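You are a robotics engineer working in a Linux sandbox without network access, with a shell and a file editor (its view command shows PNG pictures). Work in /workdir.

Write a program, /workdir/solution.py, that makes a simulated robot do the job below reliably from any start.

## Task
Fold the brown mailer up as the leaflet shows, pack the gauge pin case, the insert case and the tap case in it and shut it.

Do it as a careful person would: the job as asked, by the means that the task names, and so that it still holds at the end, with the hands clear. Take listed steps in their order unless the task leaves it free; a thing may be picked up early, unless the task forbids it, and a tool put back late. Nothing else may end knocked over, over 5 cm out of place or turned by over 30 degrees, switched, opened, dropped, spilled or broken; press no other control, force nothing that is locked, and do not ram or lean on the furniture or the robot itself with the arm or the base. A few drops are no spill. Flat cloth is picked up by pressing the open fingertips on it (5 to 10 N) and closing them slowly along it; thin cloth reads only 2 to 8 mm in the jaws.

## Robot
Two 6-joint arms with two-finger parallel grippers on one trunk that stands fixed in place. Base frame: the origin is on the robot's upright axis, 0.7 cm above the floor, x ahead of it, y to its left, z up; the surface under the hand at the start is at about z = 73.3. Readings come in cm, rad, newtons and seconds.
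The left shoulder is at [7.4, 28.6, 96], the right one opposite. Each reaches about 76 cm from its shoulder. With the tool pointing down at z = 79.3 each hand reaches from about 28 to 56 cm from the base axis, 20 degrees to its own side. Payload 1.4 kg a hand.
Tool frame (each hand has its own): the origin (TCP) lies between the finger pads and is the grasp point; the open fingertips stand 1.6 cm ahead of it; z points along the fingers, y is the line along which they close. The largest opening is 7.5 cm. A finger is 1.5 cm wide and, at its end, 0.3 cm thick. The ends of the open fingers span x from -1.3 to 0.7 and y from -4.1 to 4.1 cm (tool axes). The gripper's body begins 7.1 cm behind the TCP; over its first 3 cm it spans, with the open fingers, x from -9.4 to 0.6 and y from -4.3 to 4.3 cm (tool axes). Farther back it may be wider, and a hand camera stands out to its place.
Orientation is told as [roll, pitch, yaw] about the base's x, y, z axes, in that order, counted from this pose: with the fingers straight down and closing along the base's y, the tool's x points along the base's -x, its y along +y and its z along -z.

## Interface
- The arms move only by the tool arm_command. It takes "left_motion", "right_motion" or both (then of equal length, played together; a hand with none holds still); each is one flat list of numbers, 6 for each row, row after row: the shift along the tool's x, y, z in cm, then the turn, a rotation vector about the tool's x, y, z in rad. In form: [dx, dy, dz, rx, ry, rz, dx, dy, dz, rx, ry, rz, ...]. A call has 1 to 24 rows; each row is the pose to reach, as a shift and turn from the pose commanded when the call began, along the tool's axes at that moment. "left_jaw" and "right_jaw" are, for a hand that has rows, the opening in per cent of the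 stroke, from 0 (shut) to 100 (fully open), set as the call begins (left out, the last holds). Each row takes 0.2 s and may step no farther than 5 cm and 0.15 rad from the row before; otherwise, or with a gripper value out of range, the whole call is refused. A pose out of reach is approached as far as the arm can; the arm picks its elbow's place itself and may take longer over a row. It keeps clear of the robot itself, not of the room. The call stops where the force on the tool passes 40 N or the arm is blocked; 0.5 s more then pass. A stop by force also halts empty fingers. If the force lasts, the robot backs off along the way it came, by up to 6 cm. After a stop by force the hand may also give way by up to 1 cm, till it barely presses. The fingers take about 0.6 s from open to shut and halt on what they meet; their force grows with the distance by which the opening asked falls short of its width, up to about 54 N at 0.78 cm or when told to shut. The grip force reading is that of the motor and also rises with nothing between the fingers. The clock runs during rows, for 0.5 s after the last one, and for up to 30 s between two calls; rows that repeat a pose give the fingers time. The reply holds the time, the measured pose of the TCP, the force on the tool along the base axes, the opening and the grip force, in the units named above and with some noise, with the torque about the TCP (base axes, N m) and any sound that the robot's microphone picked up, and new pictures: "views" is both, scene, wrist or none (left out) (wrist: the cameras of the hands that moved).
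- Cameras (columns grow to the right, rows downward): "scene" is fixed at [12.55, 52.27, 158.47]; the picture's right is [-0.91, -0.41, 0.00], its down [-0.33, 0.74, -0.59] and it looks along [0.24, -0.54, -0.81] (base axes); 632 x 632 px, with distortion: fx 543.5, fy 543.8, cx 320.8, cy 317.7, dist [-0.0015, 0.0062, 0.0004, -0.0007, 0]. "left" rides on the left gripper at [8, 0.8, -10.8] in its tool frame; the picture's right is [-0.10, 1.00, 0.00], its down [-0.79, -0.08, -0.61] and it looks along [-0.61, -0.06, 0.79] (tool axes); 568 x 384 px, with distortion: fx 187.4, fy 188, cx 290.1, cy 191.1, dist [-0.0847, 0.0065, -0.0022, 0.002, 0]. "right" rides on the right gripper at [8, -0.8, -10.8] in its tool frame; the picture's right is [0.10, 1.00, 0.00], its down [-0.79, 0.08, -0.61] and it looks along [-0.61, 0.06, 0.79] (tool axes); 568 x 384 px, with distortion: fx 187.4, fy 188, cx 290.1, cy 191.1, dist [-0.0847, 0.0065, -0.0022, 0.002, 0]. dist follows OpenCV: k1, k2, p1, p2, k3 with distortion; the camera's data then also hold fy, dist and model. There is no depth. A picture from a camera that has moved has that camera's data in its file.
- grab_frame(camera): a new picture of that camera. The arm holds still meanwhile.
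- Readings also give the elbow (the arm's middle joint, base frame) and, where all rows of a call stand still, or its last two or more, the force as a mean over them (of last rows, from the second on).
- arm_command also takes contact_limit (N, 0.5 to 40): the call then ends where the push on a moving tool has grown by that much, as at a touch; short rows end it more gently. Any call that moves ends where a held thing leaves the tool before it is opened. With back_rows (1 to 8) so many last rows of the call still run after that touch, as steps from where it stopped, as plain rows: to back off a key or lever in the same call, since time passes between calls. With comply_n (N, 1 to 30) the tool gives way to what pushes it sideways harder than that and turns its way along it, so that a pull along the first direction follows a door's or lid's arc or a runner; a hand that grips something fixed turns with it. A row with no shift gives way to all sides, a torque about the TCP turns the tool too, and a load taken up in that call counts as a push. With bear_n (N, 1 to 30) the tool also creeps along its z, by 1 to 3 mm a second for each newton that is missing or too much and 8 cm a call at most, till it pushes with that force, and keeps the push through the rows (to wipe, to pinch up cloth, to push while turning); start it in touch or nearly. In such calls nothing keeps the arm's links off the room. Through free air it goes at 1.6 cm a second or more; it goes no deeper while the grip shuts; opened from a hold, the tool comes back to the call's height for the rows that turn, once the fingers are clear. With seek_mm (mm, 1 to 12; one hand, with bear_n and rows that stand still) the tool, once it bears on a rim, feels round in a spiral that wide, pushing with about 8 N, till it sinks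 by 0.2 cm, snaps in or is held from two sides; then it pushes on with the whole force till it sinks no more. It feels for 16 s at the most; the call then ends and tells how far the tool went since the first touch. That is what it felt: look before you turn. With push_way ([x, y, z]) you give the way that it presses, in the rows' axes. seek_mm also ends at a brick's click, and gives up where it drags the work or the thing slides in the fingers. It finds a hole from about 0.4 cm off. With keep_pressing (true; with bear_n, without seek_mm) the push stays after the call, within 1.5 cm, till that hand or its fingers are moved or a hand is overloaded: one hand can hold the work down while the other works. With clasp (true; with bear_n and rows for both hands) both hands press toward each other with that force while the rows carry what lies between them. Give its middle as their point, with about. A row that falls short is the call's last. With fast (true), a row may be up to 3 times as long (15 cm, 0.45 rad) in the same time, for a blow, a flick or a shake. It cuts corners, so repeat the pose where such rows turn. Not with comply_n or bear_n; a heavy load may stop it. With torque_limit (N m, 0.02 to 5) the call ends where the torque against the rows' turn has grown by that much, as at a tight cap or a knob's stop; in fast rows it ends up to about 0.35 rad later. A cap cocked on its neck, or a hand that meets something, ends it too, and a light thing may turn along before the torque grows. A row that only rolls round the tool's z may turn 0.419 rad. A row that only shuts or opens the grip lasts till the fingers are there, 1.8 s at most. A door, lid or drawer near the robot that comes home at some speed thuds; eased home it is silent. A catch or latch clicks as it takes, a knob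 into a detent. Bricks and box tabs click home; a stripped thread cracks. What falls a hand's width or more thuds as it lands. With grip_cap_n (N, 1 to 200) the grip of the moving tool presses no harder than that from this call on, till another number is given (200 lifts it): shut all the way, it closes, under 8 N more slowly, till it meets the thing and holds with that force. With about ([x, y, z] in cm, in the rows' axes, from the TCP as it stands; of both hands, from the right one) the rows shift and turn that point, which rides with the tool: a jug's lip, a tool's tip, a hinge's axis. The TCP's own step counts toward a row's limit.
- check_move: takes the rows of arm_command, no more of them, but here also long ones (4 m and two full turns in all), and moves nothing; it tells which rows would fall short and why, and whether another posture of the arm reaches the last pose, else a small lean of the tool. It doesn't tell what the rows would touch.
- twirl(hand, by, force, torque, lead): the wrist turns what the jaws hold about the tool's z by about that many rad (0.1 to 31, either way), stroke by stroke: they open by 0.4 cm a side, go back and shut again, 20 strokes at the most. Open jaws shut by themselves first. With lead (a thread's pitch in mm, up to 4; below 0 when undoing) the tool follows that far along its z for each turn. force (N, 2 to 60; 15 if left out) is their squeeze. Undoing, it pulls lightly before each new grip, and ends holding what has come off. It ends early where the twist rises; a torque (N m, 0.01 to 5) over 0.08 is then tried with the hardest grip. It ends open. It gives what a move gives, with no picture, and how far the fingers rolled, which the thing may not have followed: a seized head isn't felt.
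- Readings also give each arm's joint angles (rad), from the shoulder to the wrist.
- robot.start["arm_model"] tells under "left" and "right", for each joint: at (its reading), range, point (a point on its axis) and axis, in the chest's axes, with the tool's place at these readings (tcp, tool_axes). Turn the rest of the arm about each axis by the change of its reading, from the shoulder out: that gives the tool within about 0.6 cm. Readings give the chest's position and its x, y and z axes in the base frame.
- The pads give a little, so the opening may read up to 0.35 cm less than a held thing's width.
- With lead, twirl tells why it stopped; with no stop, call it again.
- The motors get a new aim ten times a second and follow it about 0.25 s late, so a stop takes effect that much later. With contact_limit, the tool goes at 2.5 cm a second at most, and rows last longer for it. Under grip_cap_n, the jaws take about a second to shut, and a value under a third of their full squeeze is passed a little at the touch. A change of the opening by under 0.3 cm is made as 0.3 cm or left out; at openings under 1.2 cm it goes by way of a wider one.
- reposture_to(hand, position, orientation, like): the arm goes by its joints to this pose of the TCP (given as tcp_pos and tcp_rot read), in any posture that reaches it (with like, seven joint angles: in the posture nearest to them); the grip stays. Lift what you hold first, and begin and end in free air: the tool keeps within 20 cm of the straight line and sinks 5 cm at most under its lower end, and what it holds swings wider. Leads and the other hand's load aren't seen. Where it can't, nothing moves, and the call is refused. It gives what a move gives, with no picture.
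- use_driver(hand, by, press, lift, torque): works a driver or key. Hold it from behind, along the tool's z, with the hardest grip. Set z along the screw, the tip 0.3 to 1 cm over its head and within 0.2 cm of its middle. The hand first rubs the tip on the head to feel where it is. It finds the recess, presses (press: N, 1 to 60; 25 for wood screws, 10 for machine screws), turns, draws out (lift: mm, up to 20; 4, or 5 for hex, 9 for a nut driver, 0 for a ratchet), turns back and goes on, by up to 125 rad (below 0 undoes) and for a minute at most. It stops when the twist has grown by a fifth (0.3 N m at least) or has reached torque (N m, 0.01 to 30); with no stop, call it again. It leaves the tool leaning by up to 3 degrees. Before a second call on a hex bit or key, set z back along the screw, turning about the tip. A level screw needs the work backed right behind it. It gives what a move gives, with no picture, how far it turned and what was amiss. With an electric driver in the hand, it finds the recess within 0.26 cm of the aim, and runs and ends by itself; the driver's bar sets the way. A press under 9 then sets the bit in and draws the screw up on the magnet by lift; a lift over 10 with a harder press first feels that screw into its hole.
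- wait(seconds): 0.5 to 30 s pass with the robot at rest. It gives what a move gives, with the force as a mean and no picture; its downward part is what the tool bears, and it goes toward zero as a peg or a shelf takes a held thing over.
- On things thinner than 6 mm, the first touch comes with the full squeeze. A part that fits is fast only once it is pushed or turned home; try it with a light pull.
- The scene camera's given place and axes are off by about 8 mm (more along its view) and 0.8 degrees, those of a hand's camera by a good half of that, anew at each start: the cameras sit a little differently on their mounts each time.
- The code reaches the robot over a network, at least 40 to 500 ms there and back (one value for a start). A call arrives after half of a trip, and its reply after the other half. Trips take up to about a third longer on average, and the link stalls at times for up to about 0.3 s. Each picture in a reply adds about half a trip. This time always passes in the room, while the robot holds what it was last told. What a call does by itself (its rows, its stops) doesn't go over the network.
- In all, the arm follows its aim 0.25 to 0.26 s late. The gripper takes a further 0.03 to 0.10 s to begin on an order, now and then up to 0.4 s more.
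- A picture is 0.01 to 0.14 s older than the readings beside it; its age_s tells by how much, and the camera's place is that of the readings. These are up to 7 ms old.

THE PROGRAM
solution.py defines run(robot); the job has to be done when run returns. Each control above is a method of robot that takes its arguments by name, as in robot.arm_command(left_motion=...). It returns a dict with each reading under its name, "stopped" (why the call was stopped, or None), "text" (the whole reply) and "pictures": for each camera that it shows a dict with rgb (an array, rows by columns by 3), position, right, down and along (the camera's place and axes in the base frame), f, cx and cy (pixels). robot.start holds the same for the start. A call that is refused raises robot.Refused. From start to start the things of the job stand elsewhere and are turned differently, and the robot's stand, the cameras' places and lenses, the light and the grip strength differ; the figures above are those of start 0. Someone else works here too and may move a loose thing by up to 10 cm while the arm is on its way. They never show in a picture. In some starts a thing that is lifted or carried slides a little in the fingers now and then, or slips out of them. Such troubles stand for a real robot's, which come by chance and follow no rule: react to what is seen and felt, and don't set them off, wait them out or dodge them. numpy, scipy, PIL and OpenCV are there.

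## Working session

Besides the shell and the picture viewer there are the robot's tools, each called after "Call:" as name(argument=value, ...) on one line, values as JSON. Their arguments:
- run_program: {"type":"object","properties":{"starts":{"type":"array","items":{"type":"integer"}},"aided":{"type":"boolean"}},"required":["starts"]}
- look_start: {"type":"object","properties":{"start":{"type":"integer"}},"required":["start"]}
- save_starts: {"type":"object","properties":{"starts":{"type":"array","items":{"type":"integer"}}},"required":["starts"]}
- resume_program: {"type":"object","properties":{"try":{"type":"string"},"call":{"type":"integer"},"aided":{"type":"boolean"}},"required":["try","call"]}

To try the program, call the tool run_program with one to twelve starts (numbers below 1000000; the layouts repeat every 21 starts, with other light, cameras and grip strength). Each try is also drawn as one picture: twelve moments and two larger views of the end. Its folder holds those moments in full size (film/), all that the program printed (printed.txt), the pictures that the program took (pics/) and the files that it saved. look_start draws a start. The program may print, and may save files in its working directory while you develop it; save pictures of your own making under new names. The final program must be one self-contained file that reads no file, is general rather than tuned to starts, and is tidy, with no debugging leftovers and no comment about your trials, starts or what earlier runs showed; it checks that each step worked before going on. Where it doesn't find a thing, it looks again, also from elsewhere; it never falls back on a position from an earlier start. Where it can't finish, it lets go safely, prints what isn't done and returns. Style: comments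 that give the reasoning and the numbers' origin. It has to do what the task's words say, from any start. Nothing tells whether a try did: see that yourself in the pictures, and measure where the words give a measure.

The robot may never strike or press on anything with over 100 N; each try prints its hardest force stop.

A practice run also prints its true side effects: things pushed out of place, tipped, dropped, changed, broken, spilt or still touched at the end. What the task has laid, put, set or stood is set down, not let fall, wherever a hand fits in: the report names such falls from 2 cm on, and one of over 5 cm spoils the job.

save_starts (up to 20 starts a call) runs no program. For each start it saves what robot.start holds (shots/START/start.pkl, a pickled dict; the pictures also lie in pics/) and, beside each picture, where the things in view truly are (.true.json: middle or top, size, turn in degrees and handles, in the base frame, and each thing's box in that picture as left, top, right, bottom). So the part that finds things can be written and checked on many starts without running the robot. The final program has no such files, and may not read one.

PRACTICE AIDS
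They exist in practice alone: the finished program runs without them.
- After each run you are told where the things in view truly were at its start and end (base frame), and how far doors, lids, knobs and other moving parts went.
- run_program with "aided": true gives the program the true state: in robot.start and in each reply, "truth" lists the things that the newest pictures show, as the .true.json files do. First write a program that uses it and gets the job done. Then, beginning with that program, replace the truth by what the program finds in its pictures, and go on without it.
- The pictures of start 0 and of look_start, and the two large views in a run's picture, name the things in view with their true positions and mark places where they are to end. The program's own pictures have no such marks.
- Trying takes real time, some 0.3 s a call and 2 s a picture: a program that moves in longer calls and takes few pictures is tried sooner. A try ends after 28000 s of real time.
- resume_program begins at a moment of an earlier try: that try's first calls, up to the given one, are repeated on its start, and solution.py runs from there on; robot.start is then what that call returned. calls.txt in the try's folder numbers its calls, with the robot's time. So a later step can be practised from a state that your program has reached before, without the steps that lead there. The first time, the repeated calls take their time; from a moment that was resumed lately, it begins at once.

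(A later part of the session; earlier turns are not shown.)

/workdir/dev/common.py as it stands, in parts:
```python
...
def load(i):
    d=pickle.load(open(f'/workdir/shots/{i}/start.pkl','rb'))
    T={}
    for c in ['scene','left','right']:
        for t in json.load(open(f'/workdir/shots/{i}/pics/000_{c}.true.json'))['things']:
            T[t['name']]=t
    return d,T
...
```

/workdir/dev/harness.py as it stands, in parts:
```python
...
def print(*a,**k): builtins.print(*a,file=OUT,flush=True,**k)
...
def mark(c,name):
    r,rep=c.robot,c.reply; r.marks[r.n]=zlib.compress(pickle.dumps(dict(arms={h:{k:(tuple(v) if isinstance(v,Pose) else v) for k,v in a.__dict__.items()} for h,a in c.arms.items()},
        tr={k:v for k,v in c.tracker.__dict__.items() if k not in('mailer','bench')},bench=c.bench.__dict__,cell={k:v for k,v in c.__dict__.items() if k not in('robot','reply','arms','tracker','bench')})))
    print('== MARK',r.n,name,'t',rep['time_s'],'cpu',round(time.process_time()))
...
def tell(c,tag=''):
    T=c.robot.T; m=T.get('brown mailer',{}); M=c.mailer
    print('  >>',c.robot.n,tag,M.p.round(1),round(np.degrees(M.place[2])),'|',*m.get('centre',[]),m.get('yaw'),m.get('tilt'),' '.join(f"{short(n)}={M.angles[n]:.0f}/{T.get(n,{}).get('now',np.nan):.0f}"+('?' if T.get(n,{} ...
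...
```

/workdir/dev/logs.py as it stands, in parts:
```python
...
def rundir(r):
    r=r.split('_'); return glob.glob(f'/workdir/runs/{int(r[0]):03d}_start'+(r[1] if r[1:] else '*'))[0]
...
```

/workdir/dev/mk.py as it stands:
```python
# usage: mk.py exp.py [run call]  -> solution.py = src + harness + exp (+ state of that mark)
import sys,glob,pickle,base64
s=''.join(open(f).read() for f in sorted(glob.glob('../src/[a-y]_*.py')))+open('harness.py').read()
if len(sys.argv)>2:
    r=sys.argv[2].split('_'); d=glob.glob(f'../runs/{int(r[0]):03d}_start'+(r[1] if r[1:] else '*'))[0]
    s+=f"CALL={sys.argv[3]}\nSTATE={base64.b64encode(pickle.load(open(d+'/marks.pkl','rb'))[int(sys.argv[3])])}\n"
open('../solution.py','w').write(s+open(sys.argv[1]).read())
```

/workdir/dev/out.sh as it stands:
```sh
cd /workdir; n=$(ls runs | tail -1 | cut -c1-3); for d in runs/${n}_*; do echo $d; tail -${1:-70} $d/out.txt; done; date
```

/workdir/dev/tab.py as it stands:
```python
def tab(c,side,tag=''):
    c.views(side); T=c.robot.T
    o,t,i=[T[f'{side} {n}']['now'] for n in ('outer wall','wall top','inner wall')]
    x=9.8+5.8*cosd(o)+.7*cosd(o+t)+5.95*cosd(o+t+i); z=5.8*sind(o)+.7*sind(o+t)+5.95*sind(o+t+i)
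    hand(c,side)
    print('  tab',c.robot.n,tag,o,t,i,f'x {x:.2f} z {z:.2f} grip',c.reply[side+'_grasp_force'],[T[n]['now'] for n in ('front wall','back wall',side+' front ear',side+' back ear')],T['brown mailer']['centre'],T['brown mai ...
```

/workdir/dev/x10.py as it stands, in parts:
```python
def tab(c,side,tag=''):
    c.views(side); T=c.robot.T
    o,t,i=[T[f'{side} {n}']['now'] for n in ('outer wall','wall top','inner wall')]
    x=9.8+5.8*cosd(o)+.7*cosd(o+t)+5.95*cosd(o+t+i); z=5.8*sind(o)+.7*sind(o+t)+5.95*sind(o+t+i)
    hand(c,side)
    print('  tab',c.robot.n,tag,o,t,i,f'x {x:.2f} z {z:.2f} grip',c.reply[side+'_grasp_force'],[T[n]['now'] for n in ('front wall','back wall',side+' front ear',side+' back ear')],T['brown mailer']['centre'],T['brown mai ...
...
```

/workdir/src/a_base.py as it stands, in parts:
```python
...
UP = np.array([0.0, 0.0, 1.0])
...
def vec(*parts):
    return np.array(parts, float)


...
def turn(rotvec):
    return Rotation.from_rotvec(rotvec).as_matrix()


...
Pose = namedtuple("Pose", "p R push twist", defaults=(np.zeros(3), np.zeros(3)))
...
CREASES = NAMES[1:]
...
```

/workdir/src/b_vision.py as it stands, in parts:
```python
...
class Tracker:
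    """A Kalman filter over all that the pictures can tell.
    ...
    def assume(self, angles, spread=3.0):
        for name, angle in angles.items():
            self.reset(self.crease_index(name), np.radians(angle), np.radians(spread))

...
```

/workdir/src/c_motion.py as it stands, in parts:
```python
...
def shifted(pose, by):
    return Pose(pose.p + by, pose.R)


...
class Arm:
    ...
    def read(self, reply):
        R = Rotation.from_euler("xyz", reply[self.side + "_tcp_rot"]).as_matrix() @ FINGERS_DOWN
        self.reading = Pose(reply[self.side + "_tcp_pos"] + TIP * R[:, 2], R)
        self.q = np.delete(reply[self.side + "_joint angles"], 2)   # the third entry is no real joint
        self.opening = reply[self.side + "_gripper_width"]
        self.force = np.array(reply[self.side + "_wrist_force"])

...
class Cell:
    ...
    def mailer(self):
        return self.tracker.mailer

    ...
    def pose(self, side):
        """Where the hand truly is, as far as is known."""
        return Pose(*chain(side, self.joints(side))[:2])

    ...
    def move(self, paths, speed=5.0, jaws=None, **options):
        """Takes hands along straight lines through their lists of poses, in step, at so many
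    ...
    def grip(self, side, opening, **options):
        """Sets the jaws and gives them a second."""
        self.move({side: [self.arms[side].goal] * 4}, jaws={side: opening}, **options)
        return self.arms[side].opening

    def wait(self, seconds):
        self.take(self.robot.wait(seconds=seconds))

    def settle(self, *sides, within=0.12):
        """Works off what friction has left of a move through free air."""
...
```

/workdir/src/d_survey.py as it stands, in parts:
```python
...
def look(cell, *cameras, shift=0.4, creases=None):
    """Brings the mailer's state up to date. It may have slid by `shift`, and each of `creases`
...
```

Call:
resume_program(try="035_start3", call=373, aided=true)

```text
start 3: the program ran to its end; ended at 667 s after 36 calls; force stops 0; side effects: lot mailer front is still touched; lot mailer left inner is still touched; picture: runs/039_start3/film.png
truly, at the start (base frame, cm): brown mailer middle [42.0, 0.8, 74.2], turned -110.0 degrees; gauge pin case middle [44.8, -24.6, 74.9], turned -126.0 degrees; brown mailer inside top [42.4, 0.6, 74.4], turned -110.0 degrees; insert case middle [55.7, 45.8, 74.9], turned -39.0 degrees; tap case middle [61.0, -29.6, 74.9], turned -155.0 degrees; brown mailer front wall middle [34.2, 3.6, 74.2], turned to 0.0 degrees (shut 90.0, open 0.0); brown mailer left front ear middle [38.4, 14.7, 74.2], turned to -0.0 degrees (shut 90.0, open 0.0); brown mailer right front ear middle [30.3, -7.6, 74.2], turned to -0.0 degrees (shut 90.0, open 0.0); brown mailer left outer wall middle [46.4, 12.8, 74.2], turned to -0.0 degrees (shut 90.0, open 0.0); brown mailer left wall top middle [47.5, 15.8, 74.2], turned to 0.0 degrees (shut 90.0, open 0.0); brown mailer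 right outer wall middle [37.7, -11.2, 74.2], turned to -0.0 degrees (shut 90.0, open 0.0); brown mailer left inner wall middle [48.6, 18.8, 74.2], turned to 0.0 degrees (shut 90.0, open 0.0); brown mailer right wall top middle [36.6, -14.3, 74.2], turned to 0.0 degrees (shut 90.0, open 0.0); brown mailer back wall middle [49.8, -2.1, 74.2], turned to -0.0 degrees (shut 90.0, open 0.0); brown mailer right inner wall middle [35.5, -17.2, 74.2], turned to 0.0 degrees (shut 90.0, open 0.0); brown mailer left back ear middle [53.7, 9.1, 74.2], turned to 0.0 degrees (shut 90.0, open 0.0)
truly, at the end (base frame, cm): brown mailer middle [48.4, -2.6, 74.2], turned -87.0 degrees; gauge pin case middle [46.1, -30.6, 74.9], turned -163.0 degrees; insert case middle [55.7, 45.8, 74.9], turned -39.0 degrees; tap case middle [57.7, -27.4, 74.9], turned -129.0 degrees; brown mailer left inner wall middle [47.9, 5.3, 78.1], turned to 90.8 degrees (shut 90.0, open 0.0); brown mailer left wall top middle [47.8, 7.2, 80.2], turned to 57.1 degrees (shut 90.0, open 0.0); brown mailer left front ear middle [44.9, 6.7, 77.0], turned to 89.3 degrees (shut 90.0, open 0.0); brown mailer left outer wall middle [47.8, 7.3, 77.1], turned to 87.4 degrees (shut 90.0, open 0.0); brown mailer right front ear middle [45.9, -12.2, 77.0], turned to 91.2 degrees (shut 90.0, open 0.0); brown mailer left back ear middle [51.3, 7.1, 77.3], turned to 89.0 degrees (shut 90.0, open 0.0); brown mailer front wall middle [43.0, -2.9, 77.1], turned to 90.3 degrees (shut 90.0, open 0.0); brown mailer right outer wall middle [49.1, -15.3, 74.3], turned to 0.8 degrees (shut 90.0, open 0.0); brown mailer right back ear middle [52.3, -11.7, 77.3], turned to 93.5 degrees (shut 90.0, open 0.0); brown mailer left lid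 wing middle [54.5, 8.6, 85.2], turned to 1.3 degrees (shut 90.0, open 0.0); brown mailer right wall top middle [49.2, -18.6, 74.3], turned to -0.1 degrees (shut 90.0, open 0.0); brown mailer back wall middle [54.1, -2.3, 77.1], turned to 82.6 degrees (shut 90.0, open 0.0)
truly, parts that move: brown mailer front wall turns from 90 (shut) to 0 (open) degrees: 0 at the start, 0 to 91 on the way, 90.3 at the end; brown mailer left front ear turns from 90 (shut) to 0 (open) degrees: -0 at the start, -0 to 90.2 on the way, 89.3 at the end; brown mailer right front ear turns from 90 (shut) to 0 (open) degrees: -0 at the start, -0 to 91.4 on the way, 91.2 at the end; brown mailer left outer wall turns from 90 (shut) to 0 (open) degrees: -0 at the start, -0 to 90.5 on the way, 87.4 at the end; brown mailer left wall top turns from 90 (shut) to 0 (open) degrees: 0 at the start, 0 to 74.9 on the way, 57.1 at the end; brown mailer right outer wall turns from 90 (shut) to 0 (open) degrees: -0 at the start, -0 to 8.6 on the way, 0.8 at the end; brown mailer left inner wall turns from 90 (shut) to 0 (open) degrees: 0 at the start, 0 to 112 on the way, 90.8 at the end; brown mailer right wall top turns from 90 (shut) to 0 (open) degrees: 0 at the start, -0.1 to 0 on the way, -0.1 at the end
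```

```bash
cd /workdir/dev; sh out.sh 50 | cut -c1-100
```

```text
runs/039_start3
    375 l  at [-8.4 -1.2  3.2] err [-1.1 -0.9 -0. ] [-2.  1. -0.] F [-3. -5. -0.] T [-5. -8.  1.] w 
  tab 375 up 89.3 70.2 78.4 x 6.05 z 1.00 grip 1.2 [90.4, 82.5, 89.5, 89.4] [48.2, -2.4, 74.3] -87.0
  !! 376 stopped in row 3 (left hand): the held thing left the tool; the commanded pose is now the m
    377 l  at [-8.8 -0.8  3.1] err [-0. -0.  0.] [0. 0. 0.] F [ 0. -0.  0.] T [ 8. -5.  1.] w 1.22
  tab 377 1.2 89.7 67.3 107.7 x 8.64 z 0.15 grip 1.1 [90.1, 82.5, 89.5, 89.6] [48.4, -2.7, 74.2] -88
    379 l  at [-9.  -0.9  3.2] err [-0.2 -0.1  0.1] [ 0. -0. -0.] F [5. 5. 1.] T [-11.   5.   9.] w 
  tab 379 0.7 90.1 68.0 111.9 x 9.14 z 0.11 grip 32.3 [90.5, 82.5, 89.6, 89.6] [48.4, -2.6, 74.3] -8
    382 l  at [-8.9 -1.5  2.6] err [-0.5 -1.2 -0.6] [-1.  1. -1.] F [-3. -3. 14.] T [ 25.   6. -29.]
  tab 382 press 14 False 90.3 68.0 112.0 x 9.15 z 0.11 grip 31.9 [90.2, 82.5, 89.8, 89.8] [48.4, -2.
    385 l  at [-8.9 -1.5  2.6] err [-0.5 -1.2 -0.6] [-1.  1. -1.] F [-1. -0. 18.] T [ 14.  12. -20.]
  tab 385 press 17 False 90.3 68.0 112.0 x 9.15 z 0.11 grip 31.5 [90.2, 82.5, 89.8, 89.8] [48.4, -2.
    388 l  at [-8.9 -1.7  2.5] err [-0.6 -1.3 -0.7] [-2.  1. -1.] F [-1.  1. 21.] T [ 18.  14. -16.]
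  tab 388 press 20 False 90.3 68.0 112.0 x 9.15 z 0.11 grip 31.1 [90.2, 82.5, 89.8, 89.8] [48.4, -2.
    391 l  at [-9.  -1.8  2.4] err [-0.7 -1.4 -0.8] [-2.  1. -1.] F [-2. -2. 24.] T [ 37.   4. -15.]
  tab 391 press 23 False 90.3 68.0 111.9 x 9.14 z 0.11 grip 31.9 [90.2, 82.5, 89.8, 89.9] [48.4, -2.
    394 l  at [-9.  -1.9  2.1] err [-0.7 -1.6 -1.1] [-2.  1. -1.] F [-1.  0. 26.] T [ 29.   5. -22.]
  tab 394 press 26 False 90.3 68.1 111.9 x 9.15 z 0.11 grip 31.8 [90.2, 82.5, 89.8, 89.9] [48.4, -2.
    397 l  at [-9.1 -2.   1.8] err [-0.8 -1.7 -1.4] [-3.  1. -1.] F [-1.  2. 28.] T [ 25.   9. -25.]
  tab 397 press 29 False 90.3 68.1 111.8 x 9.14 z 0.11 grip 31.7 [90.2, 82.5, 89.8, 89.9] [48.4, -2.
    400 l  at [-9.1 -2.1  1.7] err [-0.8 -1.7 -1.5] [-3.  1. -1.] F [ 0.  2. 31.] T [ 26.  13. -18.]
  tab 400 press 32 False 90.3 68.3 111.7 x 9.15 z 0.11 grip 32.3 [90.2, 82.5, 89.8, 89.8] [48.4, -2.
    403 l  at [-9.1 -2.1  1.6] err [-0.8 -1.8 -1.6] [-3.  1. -1.] F [-0.  3. 33.] T [ 28.  15. -22.]
  tab 403 press 35 False 90.3 69.7 110.4 x 9.15 z 0.09 grip 32.6 [90.2, 82.5, 89.8, 89.8] [48.4, -2.
    405 l  at [-8.8 -1.2  3.1] err [0.4 0.9 0.6] [ 2. -1.  0.] F [ 1.  4. -0.] T [ -5. -21.  -1.] w 
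  tab 405 unload 90.3 69.7 110.3 x 9.14 z 0.09 grip 32.4 [90.3, 82.5, 89.8, 89.9] [48.4, -2.6, 74.2]
    407 l  at [-8.6 -1.2  3.2] err [0.5 0.9 0.7] [ 3. -1. -0.] F [ 2.  4. -2.] T [  3. -12.   1.] w 
  tab 407 w 1.5 89.6 66.3 104.5 x 8.21 z 0.22 grip 0.8 [90.3, 82.5, 89.5, 89.5] [48.4, -2.6, 74.2] -
    409 l  at [-8.4 -1.2  3.4] err [0.8 0.9 1. ] [ 3. -1. -0.] F [ 4.  7. -0.] T [-4.  4.  0.] w 3.9
  tab 409 w 4 87.4 57.1 90.8 x 6.11 z 1.31 grip 0.3 [90.3, 82.5, 89.3, 89.0] [48.4, -2.6, 74.2] -87.
== MARK 409 end t 667.1 cpu 1
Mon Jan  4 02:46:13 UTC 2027
```

```bash
cd /workdir/dev; cat tab.py > x10.py; cat >> x10.py <<'E'
def shut(cell,side,w,cap):
    for k in range(5):
        cell.grip(side,w,grip_cap_n=cap)
        if not cell.reply['stopped'] and cell.arms[side].opening<1.05: break
def main(cell):
    side='left'
    g=cell.arms[side].goal
    g2=shifted(g,0.3*UP+cell.mailer.R@vec(-1.0,1.5,0))
    cell.move({side:[shifted(g,0.3*UP+cell.mailer.R@vec(0,1.5,0))]},3); tab(cell,side,'up')
    cell.move({side:[g2]},2,{side:1.8},grip_cap_n=200); tab(cell,side,'1.8')
    shut(cell,side,0,7.9); tab(cell,side,'cap')
    g2=cell.pose(side)
    for f in range(14,38,3):
        cell.move({side:[Pose(g2.p,g.R,-f*UP)]},3); cell.wait(2); tab(cell,side,f'press {f} {"click" in cell.reply["text"]}')
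        if cell.pose(side).p[2]<cell.bench.z+.8: break
    cell.wait(10)
    cell.move({side:[shifted(cell.pose(side),.6*UP)]},3); tab(cell,side,f'unload')
    for w in (1.5,4):
        cell.grip(side,w); tab(cell,side,f'w {w}')
    mark(cell,'caught')
    M=cell.mailer
    cell.move({side:[shifted(cell.arms[side].goal,7*UP)]},4); tab(cell,side,'out')
    cell.grip(side,0,grip_cap_n=200)
    cell.tracker.assume({name: 90 for name in CREASES if "left" in name and "wall" in name})
    P=lambda z,f:M.pose((-9.3,-.5,z),(0.2,.2,-1),(-1,-.3,0),-f*UP)
    cell.move({side:[P(8,0)]},8); look(cell); tell(cell,f'{cell.match}'); M=cell.mailer
    cell.move({side:[P(7,0)]},4); cell.settle(side); tab(cell,side,'over')
    for f in (0,5,8,11,14,17,20,25):
        cell.move({side:[P(6.2,f)]},3); tab(cell,side,f'top {f}')
    cell.move({side:[P(8,0)]},4); tab(cell,side,'over')
E
python3 mk.py x10.py 35_3 373
```

```text
(no output)
```

Call:
resume_program(try="035_start3", call=373, aided=true)

```text
start 3: the program ran to its end; ended at 694 s after 60 calls; force stops 0; side effects: lot mailer front is still touched; picture: runs/040_start3/film.png
truly, at the start (base frame, cm): brown mailer middle [42.0, 0.8, 74.2], turned -110.0 degrees; gauge pin case middle [44.8, -24.6, 74.9], turned -126.0 degrees; brown mailer inside top [42.4, 0.6, 74.4], turned -110.0 degrees; insert case middle [55.7, 45.8, 74.9], turned -39.0 degrees; tap case middle [61.0, -29.6, 74.9], turned -155.0 degrees; brown mailer front wall middle [34.2, 3.6, 74.2], turned to 0.0 degrees (shut 90.0, open 0.0); brown mailer left front ear middle [38.4, 14.7, 74.2], turned to -0.0 degrees (shut 90.0, open 0.0); brown mailer right front ear middle [30.3, -7.6, 74.2], turned to -0.0 degrees (shut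 90.0, open 0.0); brown mailer left outer wall middle [46.4, 12.8, 74.2], turned to -0.0 degrees (shut 90.0, open 0.0); brown mailer left wall top middle [47.5, 15.8, 74.2], turned to 0.0 degrees (shut 90.0, open 0.0); brown mailer right outer wall middle [37.7, -11.2, 74.2], turned to -0.0 degrees (shut 90.0, open 0.0); brown mailer left inner wall middle [48.6, 18.8, 74.2], turned to 0.0 degrees (shut 90.0, open 0.0); brown mailer right wall top middle [36.6, -14.3, 74.2], turned to 0.0 degrees (shut 90.0, open 0.0); brown mailer back wall middle [49.8, -2.1, 74.2], turned to -0.0 degrees (shut 90.0, open 0.0); brown mailer right inner wall middle [35.5, -17.2, 74.2], turned to 0.0 degrees (shut 90.0, open 0.0); brown mailer left back ear middle [53.7, 9.1, 74.2], turned to 0.0 degrees (shut 90.0, open 0.0)
truly, at the end (base frame, cm): brown mailer middle [47.7, -2.1, 74.2], turned -86.0 degrees; brown mailer inside top [48.1, -2.1, 74.4], turned -86.0 degrees; insert case middle [55.7, 45.8, 74.9], turned -39.0 degrees; tap case middle [57.7, -27.4, 74.9], turned -129.0 degrees; brown mailer left inner wall middle [46.9, 9.2, 80.4], turned to 65.0 degrees (shut 90.0, open 0.0); brown mailer right front ear middle [45.3, -11.7, 77.0], turned to 91.2 degrees (shut 90.0, open 0.0); brown mailer left wall top middle [46.8, 11.7, 78.8], turned to 41.2 degrees (shut 90.0, open 0.0); brown mailer left front ear middle [44.1, 7.3, 77.0], turned to 87.0 degrees (shut 90.0, open 0.0); brown mailer front wall middle [42.3, -2.4, 77.1], turned to 91.0 degrees (shut 90.0, open 0.0); brown mailer left outer wall middle [46.9, 9.7, 76.4], turned to 46.8 degrees (shut 90.0, open 0.0); brown mailer left lid wing middle [53.4, 9.1, 85.3], turned to 1.3 degrees (shut 90.0, open 0.0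); brown mailer left back ear middle [50.4, 8.0, 77.2], turned to 80.7 degrees (shut 90.0, open 0.0); brown mailer right outer wall middle [48.5, -14.8, 74.3], turned to 0.7 degrees (shut 90.0, open 0.0); brown mailer right back ear middle [51.6, -11.2, 77.2], turned to 93.5 degrees (shut 90.0, open 0.0); brown mailer right wall top middle [48.7, -18.0, 74.3], turned to -0.1 degrees (shut 90.0, open 0.0); brown mailer lid middle [54.2, -1.6, 85.2], turned to 0.2 degrees (shut 90.0, open 0.0)
truly, parts that move: brown mailer front wall turns from 90 (shut) to 0 (open) degrees: 0 at the start, 0 to 91 on the way, 91 at the end; brown mailer left front ear turns from 90 (shut) to 0 (open) degrees: -0 at the start, -0 to 90 on the way, 87 at the end; brown mailer right front ear turns from 90 (shut) to 0 (open) degrees: -0 at the start, -0 to 91.2 on the way, 91.2 at the end; brown mailer left outer wall turns from 90 (shut) to 0 (open) degrees: -0 at the start, -0 to 90.4 on the way, 46.8 at the end; brown mailer left wall top turns from 90 (shut) to 0 (open) degrees: 0 at the start, 0 to 74.9 on the way, 41.2 at the end; brown mailer right outer wall turns from 90 (shut) to 0 (open) degrees: -0 at the start, -0 to 0.8 on the way, 0.7 at the end; brown mailer left inner wall turns from 90 (shut) to 0 (open) degrees: 0 at the start, 0 to 109.9 on the way, 65 at the end; brown mailer right wall top turns from 90 (shut) to 0 (open) degrees: 0 at the start, -0.1 to 0 on the way, -0.1 at the end
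```

```bash
cd /workdir/dev; sh out.sh 70 | cut -c1-100
```

```text
runs/040_start3
    375 l  at [-8.3 -1.1  3.3] err [-1.  -0.8  0.1] [-2.  1. -0.] F [-5. -7. -1.] T [  2. -20.   3.]
  tab 375 up 89.4 69.8 78.0 x 5.98 z 1.05 grip 1.7 [90.3, 82.5, 89.5, 89.4] [48.2, -2.4, 74.3] -87.0
    377 l  at [-8.7 -0.6  3.2] err [-0.4 -0.3 -0. ] [-1.  0. -1.] F [ 5.  5. -0.] T [-5.  5.  4.] w 
  tab 377 1.8 89.5 73.0 92.4 x 7.63 z 0.27 grip 1.7 [90.1, 82.6, 89.5, 90.0] [48.4, -2.6, 74.2] -88.
    383 l  at [-8.8 -0.7  3.2] err [-0.5 -0.3 -0. ] [-1.  0. -1.] F [3. 3. 1.] T [  0. -11.   5.] w 
  tab 383 cap 90.4 70.9 101.3 x 8.33 z 0.12 grip 6.4 [90.1, 82.6, 90.0, 90.1] [48.4, -2.6, 74.2] -88
    386 l  at [-9.5 -2.1  1. ] err [-0.7 -1.5 -2.2] [-4.  0. -1.] F [ 3.  2. 10.] T [ 3. -0.  4.] w 
  tab 386 press 14 False 90.1 70.2 109.9 x 9.15 z 0.09 grip 26.1 [90.6, 82.4, 89.6, 89.6] [48.0, -2.
    389 l  at [-9.5 -2.2  0.9] err [-0.7 -1.5 -2.3] [-4.  1. -1.] F [ 2.  2. 12.] T [ 9.  2. 11.] w 
  tab 389 press 17 False 90.0 70.3 109.8 x 9.15 z 0.09 grip 26.3 [90.6, 82.4, 89.6, 89.6] [48.0, -2.
    392 l  at [-9.6 -2.3  0.8] err [-0.8 -1.6 -2.4] [-4.  1. -1.] F [ 1.  0. 15.] T [21.  6. 11.] w 
  tab 392 press 20 False 90.0 70.4 109.8 x 9.16 z 0.08 grip 26.5 [90.6, 82.4, 89.5, 89.5] [48.0, -2.
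    395 l  at [-9.6 -2.3  0.7] err [-0.8 -1.7 -2.4] [-4.  1. -1.] F [ 0.  0. 18.] T [26.  2.  8.] w 
  tab 395 press 23 False 90.0 70.4 109.7 x 9.15 z 0.08 grip 26.3 [90.6, 82.4, 89.5, 89.5] [48.0, -2.
    398 l  at [-9.8 -2.6  0.5] err [-1.  -1.9 -2.7] [-4.  1. -1.] F [ 2.  1. 20.] T [25.  6.  5.] w 
  tab 398 press 26 False 90.0 70.5 109.6 x 9.15 z 0.08 grip 26.0 [90.6, 82.4, 89.5, 89.5] [48.0, -2.
    401 l  at [-9.4 -1.8  1.3] err [0.3 0.7 0.2] [ 1. -1.  0.] F [ 6.  4. -2.] T [-8.  2. 18.] w 0.8
  tab 401 unload 90.0 70.6 109.5 x 9.15 z 0.08 grip 26.1 [90.6, 82.4, 89.5, 89.5] [48.0, -2.3, 74.2]
    403 l  at [-9.4 -1.8  1.4] err [0.4 0.8 0.3] [ 2. -1. -0.] F [ 5.  3. -3.] T [1. 7. 9.] w 1.47
  tab 403 w 1.5 89.8 68.6 108.5 x 8.85 z 0.12 grip 0.4 [90.6, 82.4, 89.5, 89.5] [48.0, -2.3, 74.2] -
    405 l  at [-9.4 -1.5  1.6] err [0.3 1.1 0.5] [ 2. -1. -0.] F [ 5.  5. -2.] T [-3.  1.  6.] w 3.9
  tab 405 w 4 88.7 63.1 98.8 x 7.34 z 0.52 grip 0.1 [90.6, 82.4, 89.4, 89.2] [48.0, -2.3, 74.2] -87.
== MARK 405 caught t 671.5 cpu 1
    407 l  at [-10.3  -2.5   7.9] err [-0.6  0.1 -0.2] [ 0.  1. -0.] F [ 1. -1. -3.] T [  2. -11.   
  tab 407 out 53.0 41.9 66.0 x 7.61 z 7.28 grip 0.0 [90.9, 82.3, 87.4, 85.3] [47.7, -2.1, 74.2] -86.
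  >> 412 0.5746753246753247 [47.1 -1.8 74.1] -86 | 47.7 -2.1 74.2 -86.0 0 FW=77/91 BW=81/82? RFE=86/
    415 l  at [-9.2 -0.4  7. ] err [0.1 0.1 0. ] [ 0. -0. -0.] F [ 1.  4. -2.] T [ 9.  5. -4.] w 0.0
  tab 415 over 51.6 42.6 67.0 x 7.72 z 7.16 grip 39.9 [90.9, 82.3, 87.3, 85.3] [47.7, -2.1, 74.2] -8
    417 l  at [-9.1 -0.5  6.4] err [ 0.2 -0.   0.2] [ 1. -1. -0.] F [-1.  1.  3.] T [-4.  7.  1.] w 
  tab 417 top 0 51.0 44.3 71.5 x 7.59 z 6.56 grip 38.8 [91.0, 82.3, 87.2, 85.3] [47.7, -2.1, 74.2] -
    419 l  at [-9.2 -0.6  6.1] err [ 0.1 -0.1 -0.1] [ 0. -0. -0.] F [0. 1. 6.] T [-4.  6.  0.] w 0.0
  tab 419 top 5 50.2 45.5 73.0 x 7.61 z 6.32 grip 39.2 [91.0, 82.4, 87.2, 85.1] [47.7, -2.1, 74.2] -
    421 l  at [-9.3 -0.7  6. ] err [ 0.  -0.2 -0.2] [-0. -0. -0.] F [-1.  0.  9.] T [1. 4. 1.] w 0.0
  tab 421 top 8 50.1 45.6 73.0 x 7.62 z 6.31 grip 39.7 [91.0, 82.4, 87.2, 84.9] [47.7, -2.1, 74.2] -
    423 l  at [-9.3 -0.8  5.9] err [-0.  -0.3 -0.3] [-0. -0. -0.] F [-1. -1. 13.] T [ 6. -1. -9.] w 
  tab 423 top 11 49.8 45.7 73.0 x 7.65 z 6.31 grip 39.5 [90.9, 82.6, 87.2, 84.4] [47.7, -2.1, 74.2] 
    425 l  at [-9.5 -0.8  5.8] err [-0.2 -0.3 -0.4] [-0.  0.  0.] F [-3. -3. 14.] T [ 4.  3. -4.] w 
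  tab 425 top 14 48.5 46.0 73.0 x 7.78 z 6.33 grip 38.9 [90.9, 83.0, 87.1, 81.8] [47.7, -2.1, 74.2] 
    427 l  at [-9.6 -0.9  5.7] err [-0.3 -0.4 -0.5] [-0.  1. -0.] F [-1. -1. 17.] T [ 5.  5. -2.] w 
  tab 427 top 17 47.6 46.1 73.2 x 7.87 z 6.33 grip 38.7 [90.9, 83.4, 87.0, 80.1] [47.7, -2.1, 74.2] 
    429 l  at [-9.6 -0.9  5.6] err [-0.3 -0.4 -0.6] [-0.  1.  0.] F [-0. -0. 20.] T [ 4.  8. -6.] w 
  tab 429 top 20 47.4 46.3 73.2 x 7.89 z 6.32 grip 39.1 [90.9, 83.6, 87.0, 80.3] [47.7, -2.1, 74.2] 
    431 l  at [-9.8 -1.1  5.4] err [-0.5 -0.6 -0.8] [-1.  1. -0.] F [-2. -2. 25.] T [14.  5.  0.] w 
  tab 431 top 25 47.1 46.5 73.2 x 7.91 z 6.31 grip 39.1 [90.9, 83.9, 86.9, 80.5] [47.7, -2.1, 74.2] 
    433 l  at [-9.5 -0.3  8. ] err [-0.2  0.2 -0. ] [ 1.  0. -1.] F [-0.  0. -2.] T [ 1. -2.  9.] w 
  tab 433 over 46.8 41.2 65.0 x 8.49 z 7.63 grip 39.8 [91.0, 83.9, 87.0, 80.7] [47.7, -2.1, 74.2] -8
== MARK 433 end t 693.5 cpu 2
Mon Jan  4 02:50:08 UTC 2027
```

```bash
cd /workdir/dev; cat tab.py > x10.py; cat >> x10.py <<'E'
def shut(cell,side,w,cap):
    for k in range(5):
        cell.grip(side,w,grip_cap_n=cap)
        if not cell.reply['stopped'] and cell.arms[side].opening<1.05: break
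def main(cell):
    side='left'; M=cell.mailer
    g=cell.arms[side].goal
    g2=shifted(g,-0.2*UP+M.R@vec(-1.0,1.0,0))
    cell.move({side:[g2]},2,{side:1.8},grip_cap_n=200); tab(cell,side,'1.8')
    shut(cell,side,0.75,200); tab(cell,side,'shut')
    g2=cell.pose(side)
    for a in (0,4,8,12,16,20):
        cell.move({side:[Pose(g2.p,turn(M.R[:,1]*np.radians(a*.6))@g.R,-14*UP,M.R[:,1]*a*6)]},3); tab(cell,side,f'roll {a}')
    cell.move({side:[g2]},3,{side:2}); tab(cell,side,f'unload')
    cell.grip(side,4); tab(cell,side,f'w 4')
E
python3 mk.py x10.py 35_3 373
```

```text
(no output)
```

Call:
resume_program(try="035_start3", call=373, aided=true)

```text
start 3: the program ran to its end; ended at 638 s after 20 calls; force stops 1, the hardest at 40 N; side effects: lot mailer is still touched; lot mailer front is still touched; picture: runs/041_start3/film.png
truly, at the start (base frame, cm): brown mailer middle [42.0, 0.8, 74.2], turned -110.0 degrees; gauge pin case middle [44.8, -24.6, 74.9], turned -126.0 degrees; brown mailer inside top [42.4, 0.6, 74.4], turned -110.0 degrees; insert case middle [55.7, 45.8, 74.9], turned -39.0 degrees; tap case middle [61.0, -29.6, 74.9], turned -155.0 degrees; brown mailer front wall middle [34.2, 3.6, 74.2], turned to 0.0 degrees (shut 90.0, open 0.0); brown mailer left front ear middle [38.4, 14.7, 74.2], turned to -0.0 degrees (shut 90.0, open 0.0); brown mailer right front ear middle [30.3, -7.6, 74.2], turned to -0.0 degrees (shut 90.0, open 0.0); brown mailer left outer wall middle [46.4, 12.8, 74.2], turned to -0.0 degrees (shut 90.0, open 0.0); brown mailer left wall top middle [47.5, 15.8, 74.2], turned to 0.0 degrees (shut 90.0, open 0.0); brown mailer right outer wall middle [37.7, -11.2, 74.2], turned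 to -0.0 degrees (shut 90.0, open 0.0); brown mailer left inner wall middle [48.6, 18.8, 74.2], turned to 0.0 degrees (shut 90.0, open 0.0); brown mailer right wall top middle [36.6, -14.3, 74.2], turned to 0.0 degrees (shut 90.0, open 0.0); brown mailer back wall middle [49.8, -2.1, 74.2], turned to -0.0 degrees (shut 90.0, open 0.0); brown mailer right inner wall middle [35.5, -17.2, 74.2], turned to 0.0 degrees (shut 90.0, open 0.0); brown mailer left back ear middle [53.7, 9.1, 74.2], turned to 0.0 degrees (shut 90.0, open 0.0)
truly, at the end (base frame, cm): brown mailer middle [48.4, -2.4, 74.2], turned -87.0 degrees; insert case middle [55.7, 45.8, 74.9], turned -39.0 degrees; tap case middle [57.7, -27.4, 74.9], turned -129.0 degrees; brown mailer left front ear middle [44.9, 6.9, 77.0], turned to 89.5 degrees (shut 90.0, open 0.0); brown mailer left outer wall middle [47.9, 7.4, 77.2], turned to 89.6 degrees (shut 90.0, open 0.0); brown mailer left inner wall middle [47.9, 6.7, 77.3], turned to 100.7 degrees (shut 90.0, open 0.0); brown mailer right front ear middle [45.8, -12.0, 77.0], turned to 91.2 degrees (shut 90.0, open 0.0); brown mailer left wall top middle [47.9, 7.1, 80.1], turned to 78.4 degrees (shut 90.0, open 0.0); brown mailer left back ear middle [51.0, 7.2, 77.1], turned to 89.5 degrees (shut 90.0, open 0.0); brown mailer front wall middle [43.0, -2.7, 77.1], turned to 90.0 degrees (shut 90.0, open 0.0); brown mailer right back ear middle [52.0, -11.6, 77.1], turned to 93.5 degrees (shut 90.0, open 0.0); brown mailer right outer wall middle [49.0, -15.1, 74.3], turned to 0.8 degrees (shut 90.0, open 0.0); brown mailer right wall top middle [49.2, -18.4, 74.3], turned to -0.1 degrees (shut 90.0, open 0.0); brown mailer left lid wing middle [53.6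, 8.7, 85.3], turned to 1.3 degrees (shut 90.0, open 0.0); brown mailer back wall middle [53.9, -2.1, 77.1], turned to 88.0 degrees (shut 90.0, open 0.0); brown mailer right lid wing middle [54.8, -12.9, 85.3], turned to -4.0 degrees (shut 90.0, open 0.0)
truly, parts that move: brown mailer front wall turns from 90 (shut) to 0 (open) degrees: 0 at the start, 0 to 91 on the way, 90 at the end; brown mailer left front ear turns from 90 (shut) to 0 (open) degrees: -0 at the start, -0 to 90 on the way, 89.5 at the end; brown mailer right front ear turns from 90 (shut) to 0 (open) degrees: -0 at the start, -0 to 91.2 on the way, 91.2 at the end; brown mailer left outer wall turns from 90 (shut) to 0 (open) degrees: -0 at the start, -0 to 90.5 on the way, 89.6 at the end; brown mailer left wall top turns from 90 (shut) to 0 (open) degrees: 0 at the start, 0 to 79.8 on the way, 78.4 at the end; brown mailer right outer wall turns from 90 (shut) to 0 (open) degrees: -0 at the start, -0 to 0.8 on the way, 0.8 at the end; brown mailer left inner wall turns from 90 (shut) to 0 (open) degrees: 0 at the start, 0 to 111.9 on the way, 100.7 at the end; brown mailer right wall top turns from 90 (shut) to 0 (open) degrees: 0 at the start, -0.1 to 0 on the way, -0.1 at the end
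```

```bash
cd /workdir/dev; sh out.sh 70 | cut -c1-125
```

```text
runs/041_start3
    375 l  at [-8.9 -1.6  2. ] err [-0.6 -0.8 -0.7] [-2.  1. -0.] F [ 0. -2. -4.] T [-3. -4.  6.] w 1.66
  tab 375 1.8 89.2 72.0 99.5 x 8.26 z 0.15 grip 1.0 [90.0, 82.7, 89.4, 89.4] [48.4, -2.4, 74.3] -87.0 [0, 0, 0]
    377 l  at [-9.2 -1.6  2. ] err [-0.8 -0.7 -0.7] [-2.  1. -1.] F [ 1. -0.  0.] T [ 2. -0.  2.] w 0.86
  tab 377 shut 90.3 68.3 111.7 x 9.15 z 0.11 grip 32.4 [89.9, 82.7, 89.8, 89.8] [48.4, -2.5, 74.3] -87.0 [0, 0, 0]
    379 l  at [-9.3 -1.8  1.5] err [-0.1 -0.2 -0.5] [-1. -0. -1.] F [ 4.  2. 14.] T [-17.  29.   6.] w 0.86
  tab 379 roll 0 90.0 68.1 111.9 x 9.15 z 0.11 grip 32.4 [89.9, 82.7, 89.6, 89.6] [48.4, -2.5, 74.2] -87.0 [0, 0, 0]
    381 l  at [-9.  -2.   1.5] err [ 0.1 -0.4 -0.5] [-1. -1. -2.] F [-2. -2. 13.] T [ -9. -31.  -4.] w 0.86
  tab 381 roll 4 90.4 69.8 110.2 x 9.14 z 0.09 grip 32.7 [89.9, 82.7, 89.9, 89.9] [48.4, -2.5, 74.2] -87.0 [0, 0, 0]
    383 l  at [-9.2 -2.   1.4] err [ 0.  -0.5 -0.5] [-1. -1. -1.] F [-4. -5. 13.] T [  29. -101.   -2.] w 0.92
  tab 383 roll 8 90.4 71.9 108.2 x 9.14 z 0.06 grip 34.9 [89.9, 82.7, 89.9, 90.0] [48.4, -2.5, 74.2] -87.0 [0, 0, 0]
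    385 l  at [-9.2 -2.1  1.4] err [-0.  -0.5 -0.5] [-1. -1. -1.] F [-6. -5. 14.] T [  60. -139.    5.] w 1.05
  tab 385 roll 12 90.5 72.8 107.3 x 9.14 z 0.05 grip 31.8 [89.9, 82.7, 89.9, 90.0] [48.4, -2.5, 74.2] -87.0 [0, 0, 0]
    387 l  at [-9.3 -2.1  1.4] err [-0.1 -0.5 -0.6] [-1. -1. -1.] F [-6. -5. 14.] T [  26. -213.  -16.] w 1.22
  tab 387 roll 16 90.5 76.9 103.5 x 9.16 z 0.00 grip 51.1 [89.9, 82.7, 90.0, 90.1] [48.5, -2.5, 74.2] -87.0 [0, 0, 0]
  !! 388 None heard: click, click
    389 l  at [-9.1 -1.9  1.4] err [ 0.  -0.3 -0.6] [-2. -2. -1.] F [-10.  -7.  15.] T [ 106. -283.  -39.] w 1.32
  tab 389 roll 20 90.5 79.8 100.6 x 9.15 z -0.03 grip 50.5 [89.9, 82.8, 89.9, 90.0] [48.6, -2.6, 74.2] -88.0 [0, 0, 0]
  !! 390 stopped in row 2 (left hand): the force on the tool passed its limit at 40 N (the readings are from after the stop);
    391 l  at [-9.6 -2.   0.8] err [-0.  0.  0.] [0. 0. 0.] F [ 0. -1.  3.] T [12. -5.  7.] w 2.06
  tab 391 unload 90.1 79.6 100.7 x 9.14 z -0.02 grip 0.5 [90.1, 87.9, 89.6, 89.6] [48.4, -2.4, 74.2] -87.0 [0, 0, 0]
    393 l  at [-10.3  -2.1   1. ] err [-0.7 -0.1  0.3] [0. 0. 1.] F [ 4.  5. -0.] T [-3. 13. -4.] w 3.93
  tab 393 w 4 89.6 78.4 100.7 x 9.02 z -0.00 grip 0.0 [90.0, 88.0, 89.5, 89.5] [48.4, -2.4, 74.2] -87.0 [0, 0, 0]
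== MARK 393 end t 638.0 cpu 1
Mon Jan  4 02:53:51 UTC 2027
```

```bash
cd /workdir/dev
cat > tr.py <<'E'
# tr.py run from to : believed vs true mailer place at each picture
exec(open('logs.py').read())
L=pickle.load(open(rundir(sys.argv[1])+'/log.pkl','rb')); last=None
for e in L[1:]:
    if 'x' in e and int(sys.argv[2])<=e['n']<=int(sys.argv[3]):
        T={t['name']:t for t in e.get('truth') or []}; m=T.get('brown mailer',{}); s=f"{(e['x'][Tracker.AT['place']]*[1,1,57.3]).round(1)} {m.get('centre')} {m.get('yaw')} {m.get('tilt')}"
        if s!=last and m: print(e['n'],*e['pictures'],s); last=s
E
python3 tr.py 34 330 365; python3 tr.py 35 330 372
```

```text
341 left [ 46.9  -3.3 -87.7] [48.1, -3.5, 74.2] -85.0 0
351 left [ 47.7  -3.2 -84.7] [48.0, -3.5, 74.2] -86.0 0
363 left [ 47.5  -3.1 -85.4] [47.5, -3.4, 74.2] -85.0 0
365 left [ 47.5  -3.1 -85.4] [47.5, -3.5, 74.2] -85.0 0
341 left [ 46.9  -3.3 -87.7] [48.0, -3.4, 74.4] -86.0 1
354 left [ 47.6  -3.1 -85.7] [48.7, -2.2, 74.2] -87.0 0
369 left [ 48.3  -1.8 -86.3] [47.9, -2.3, 74.2] -87.0 0
```

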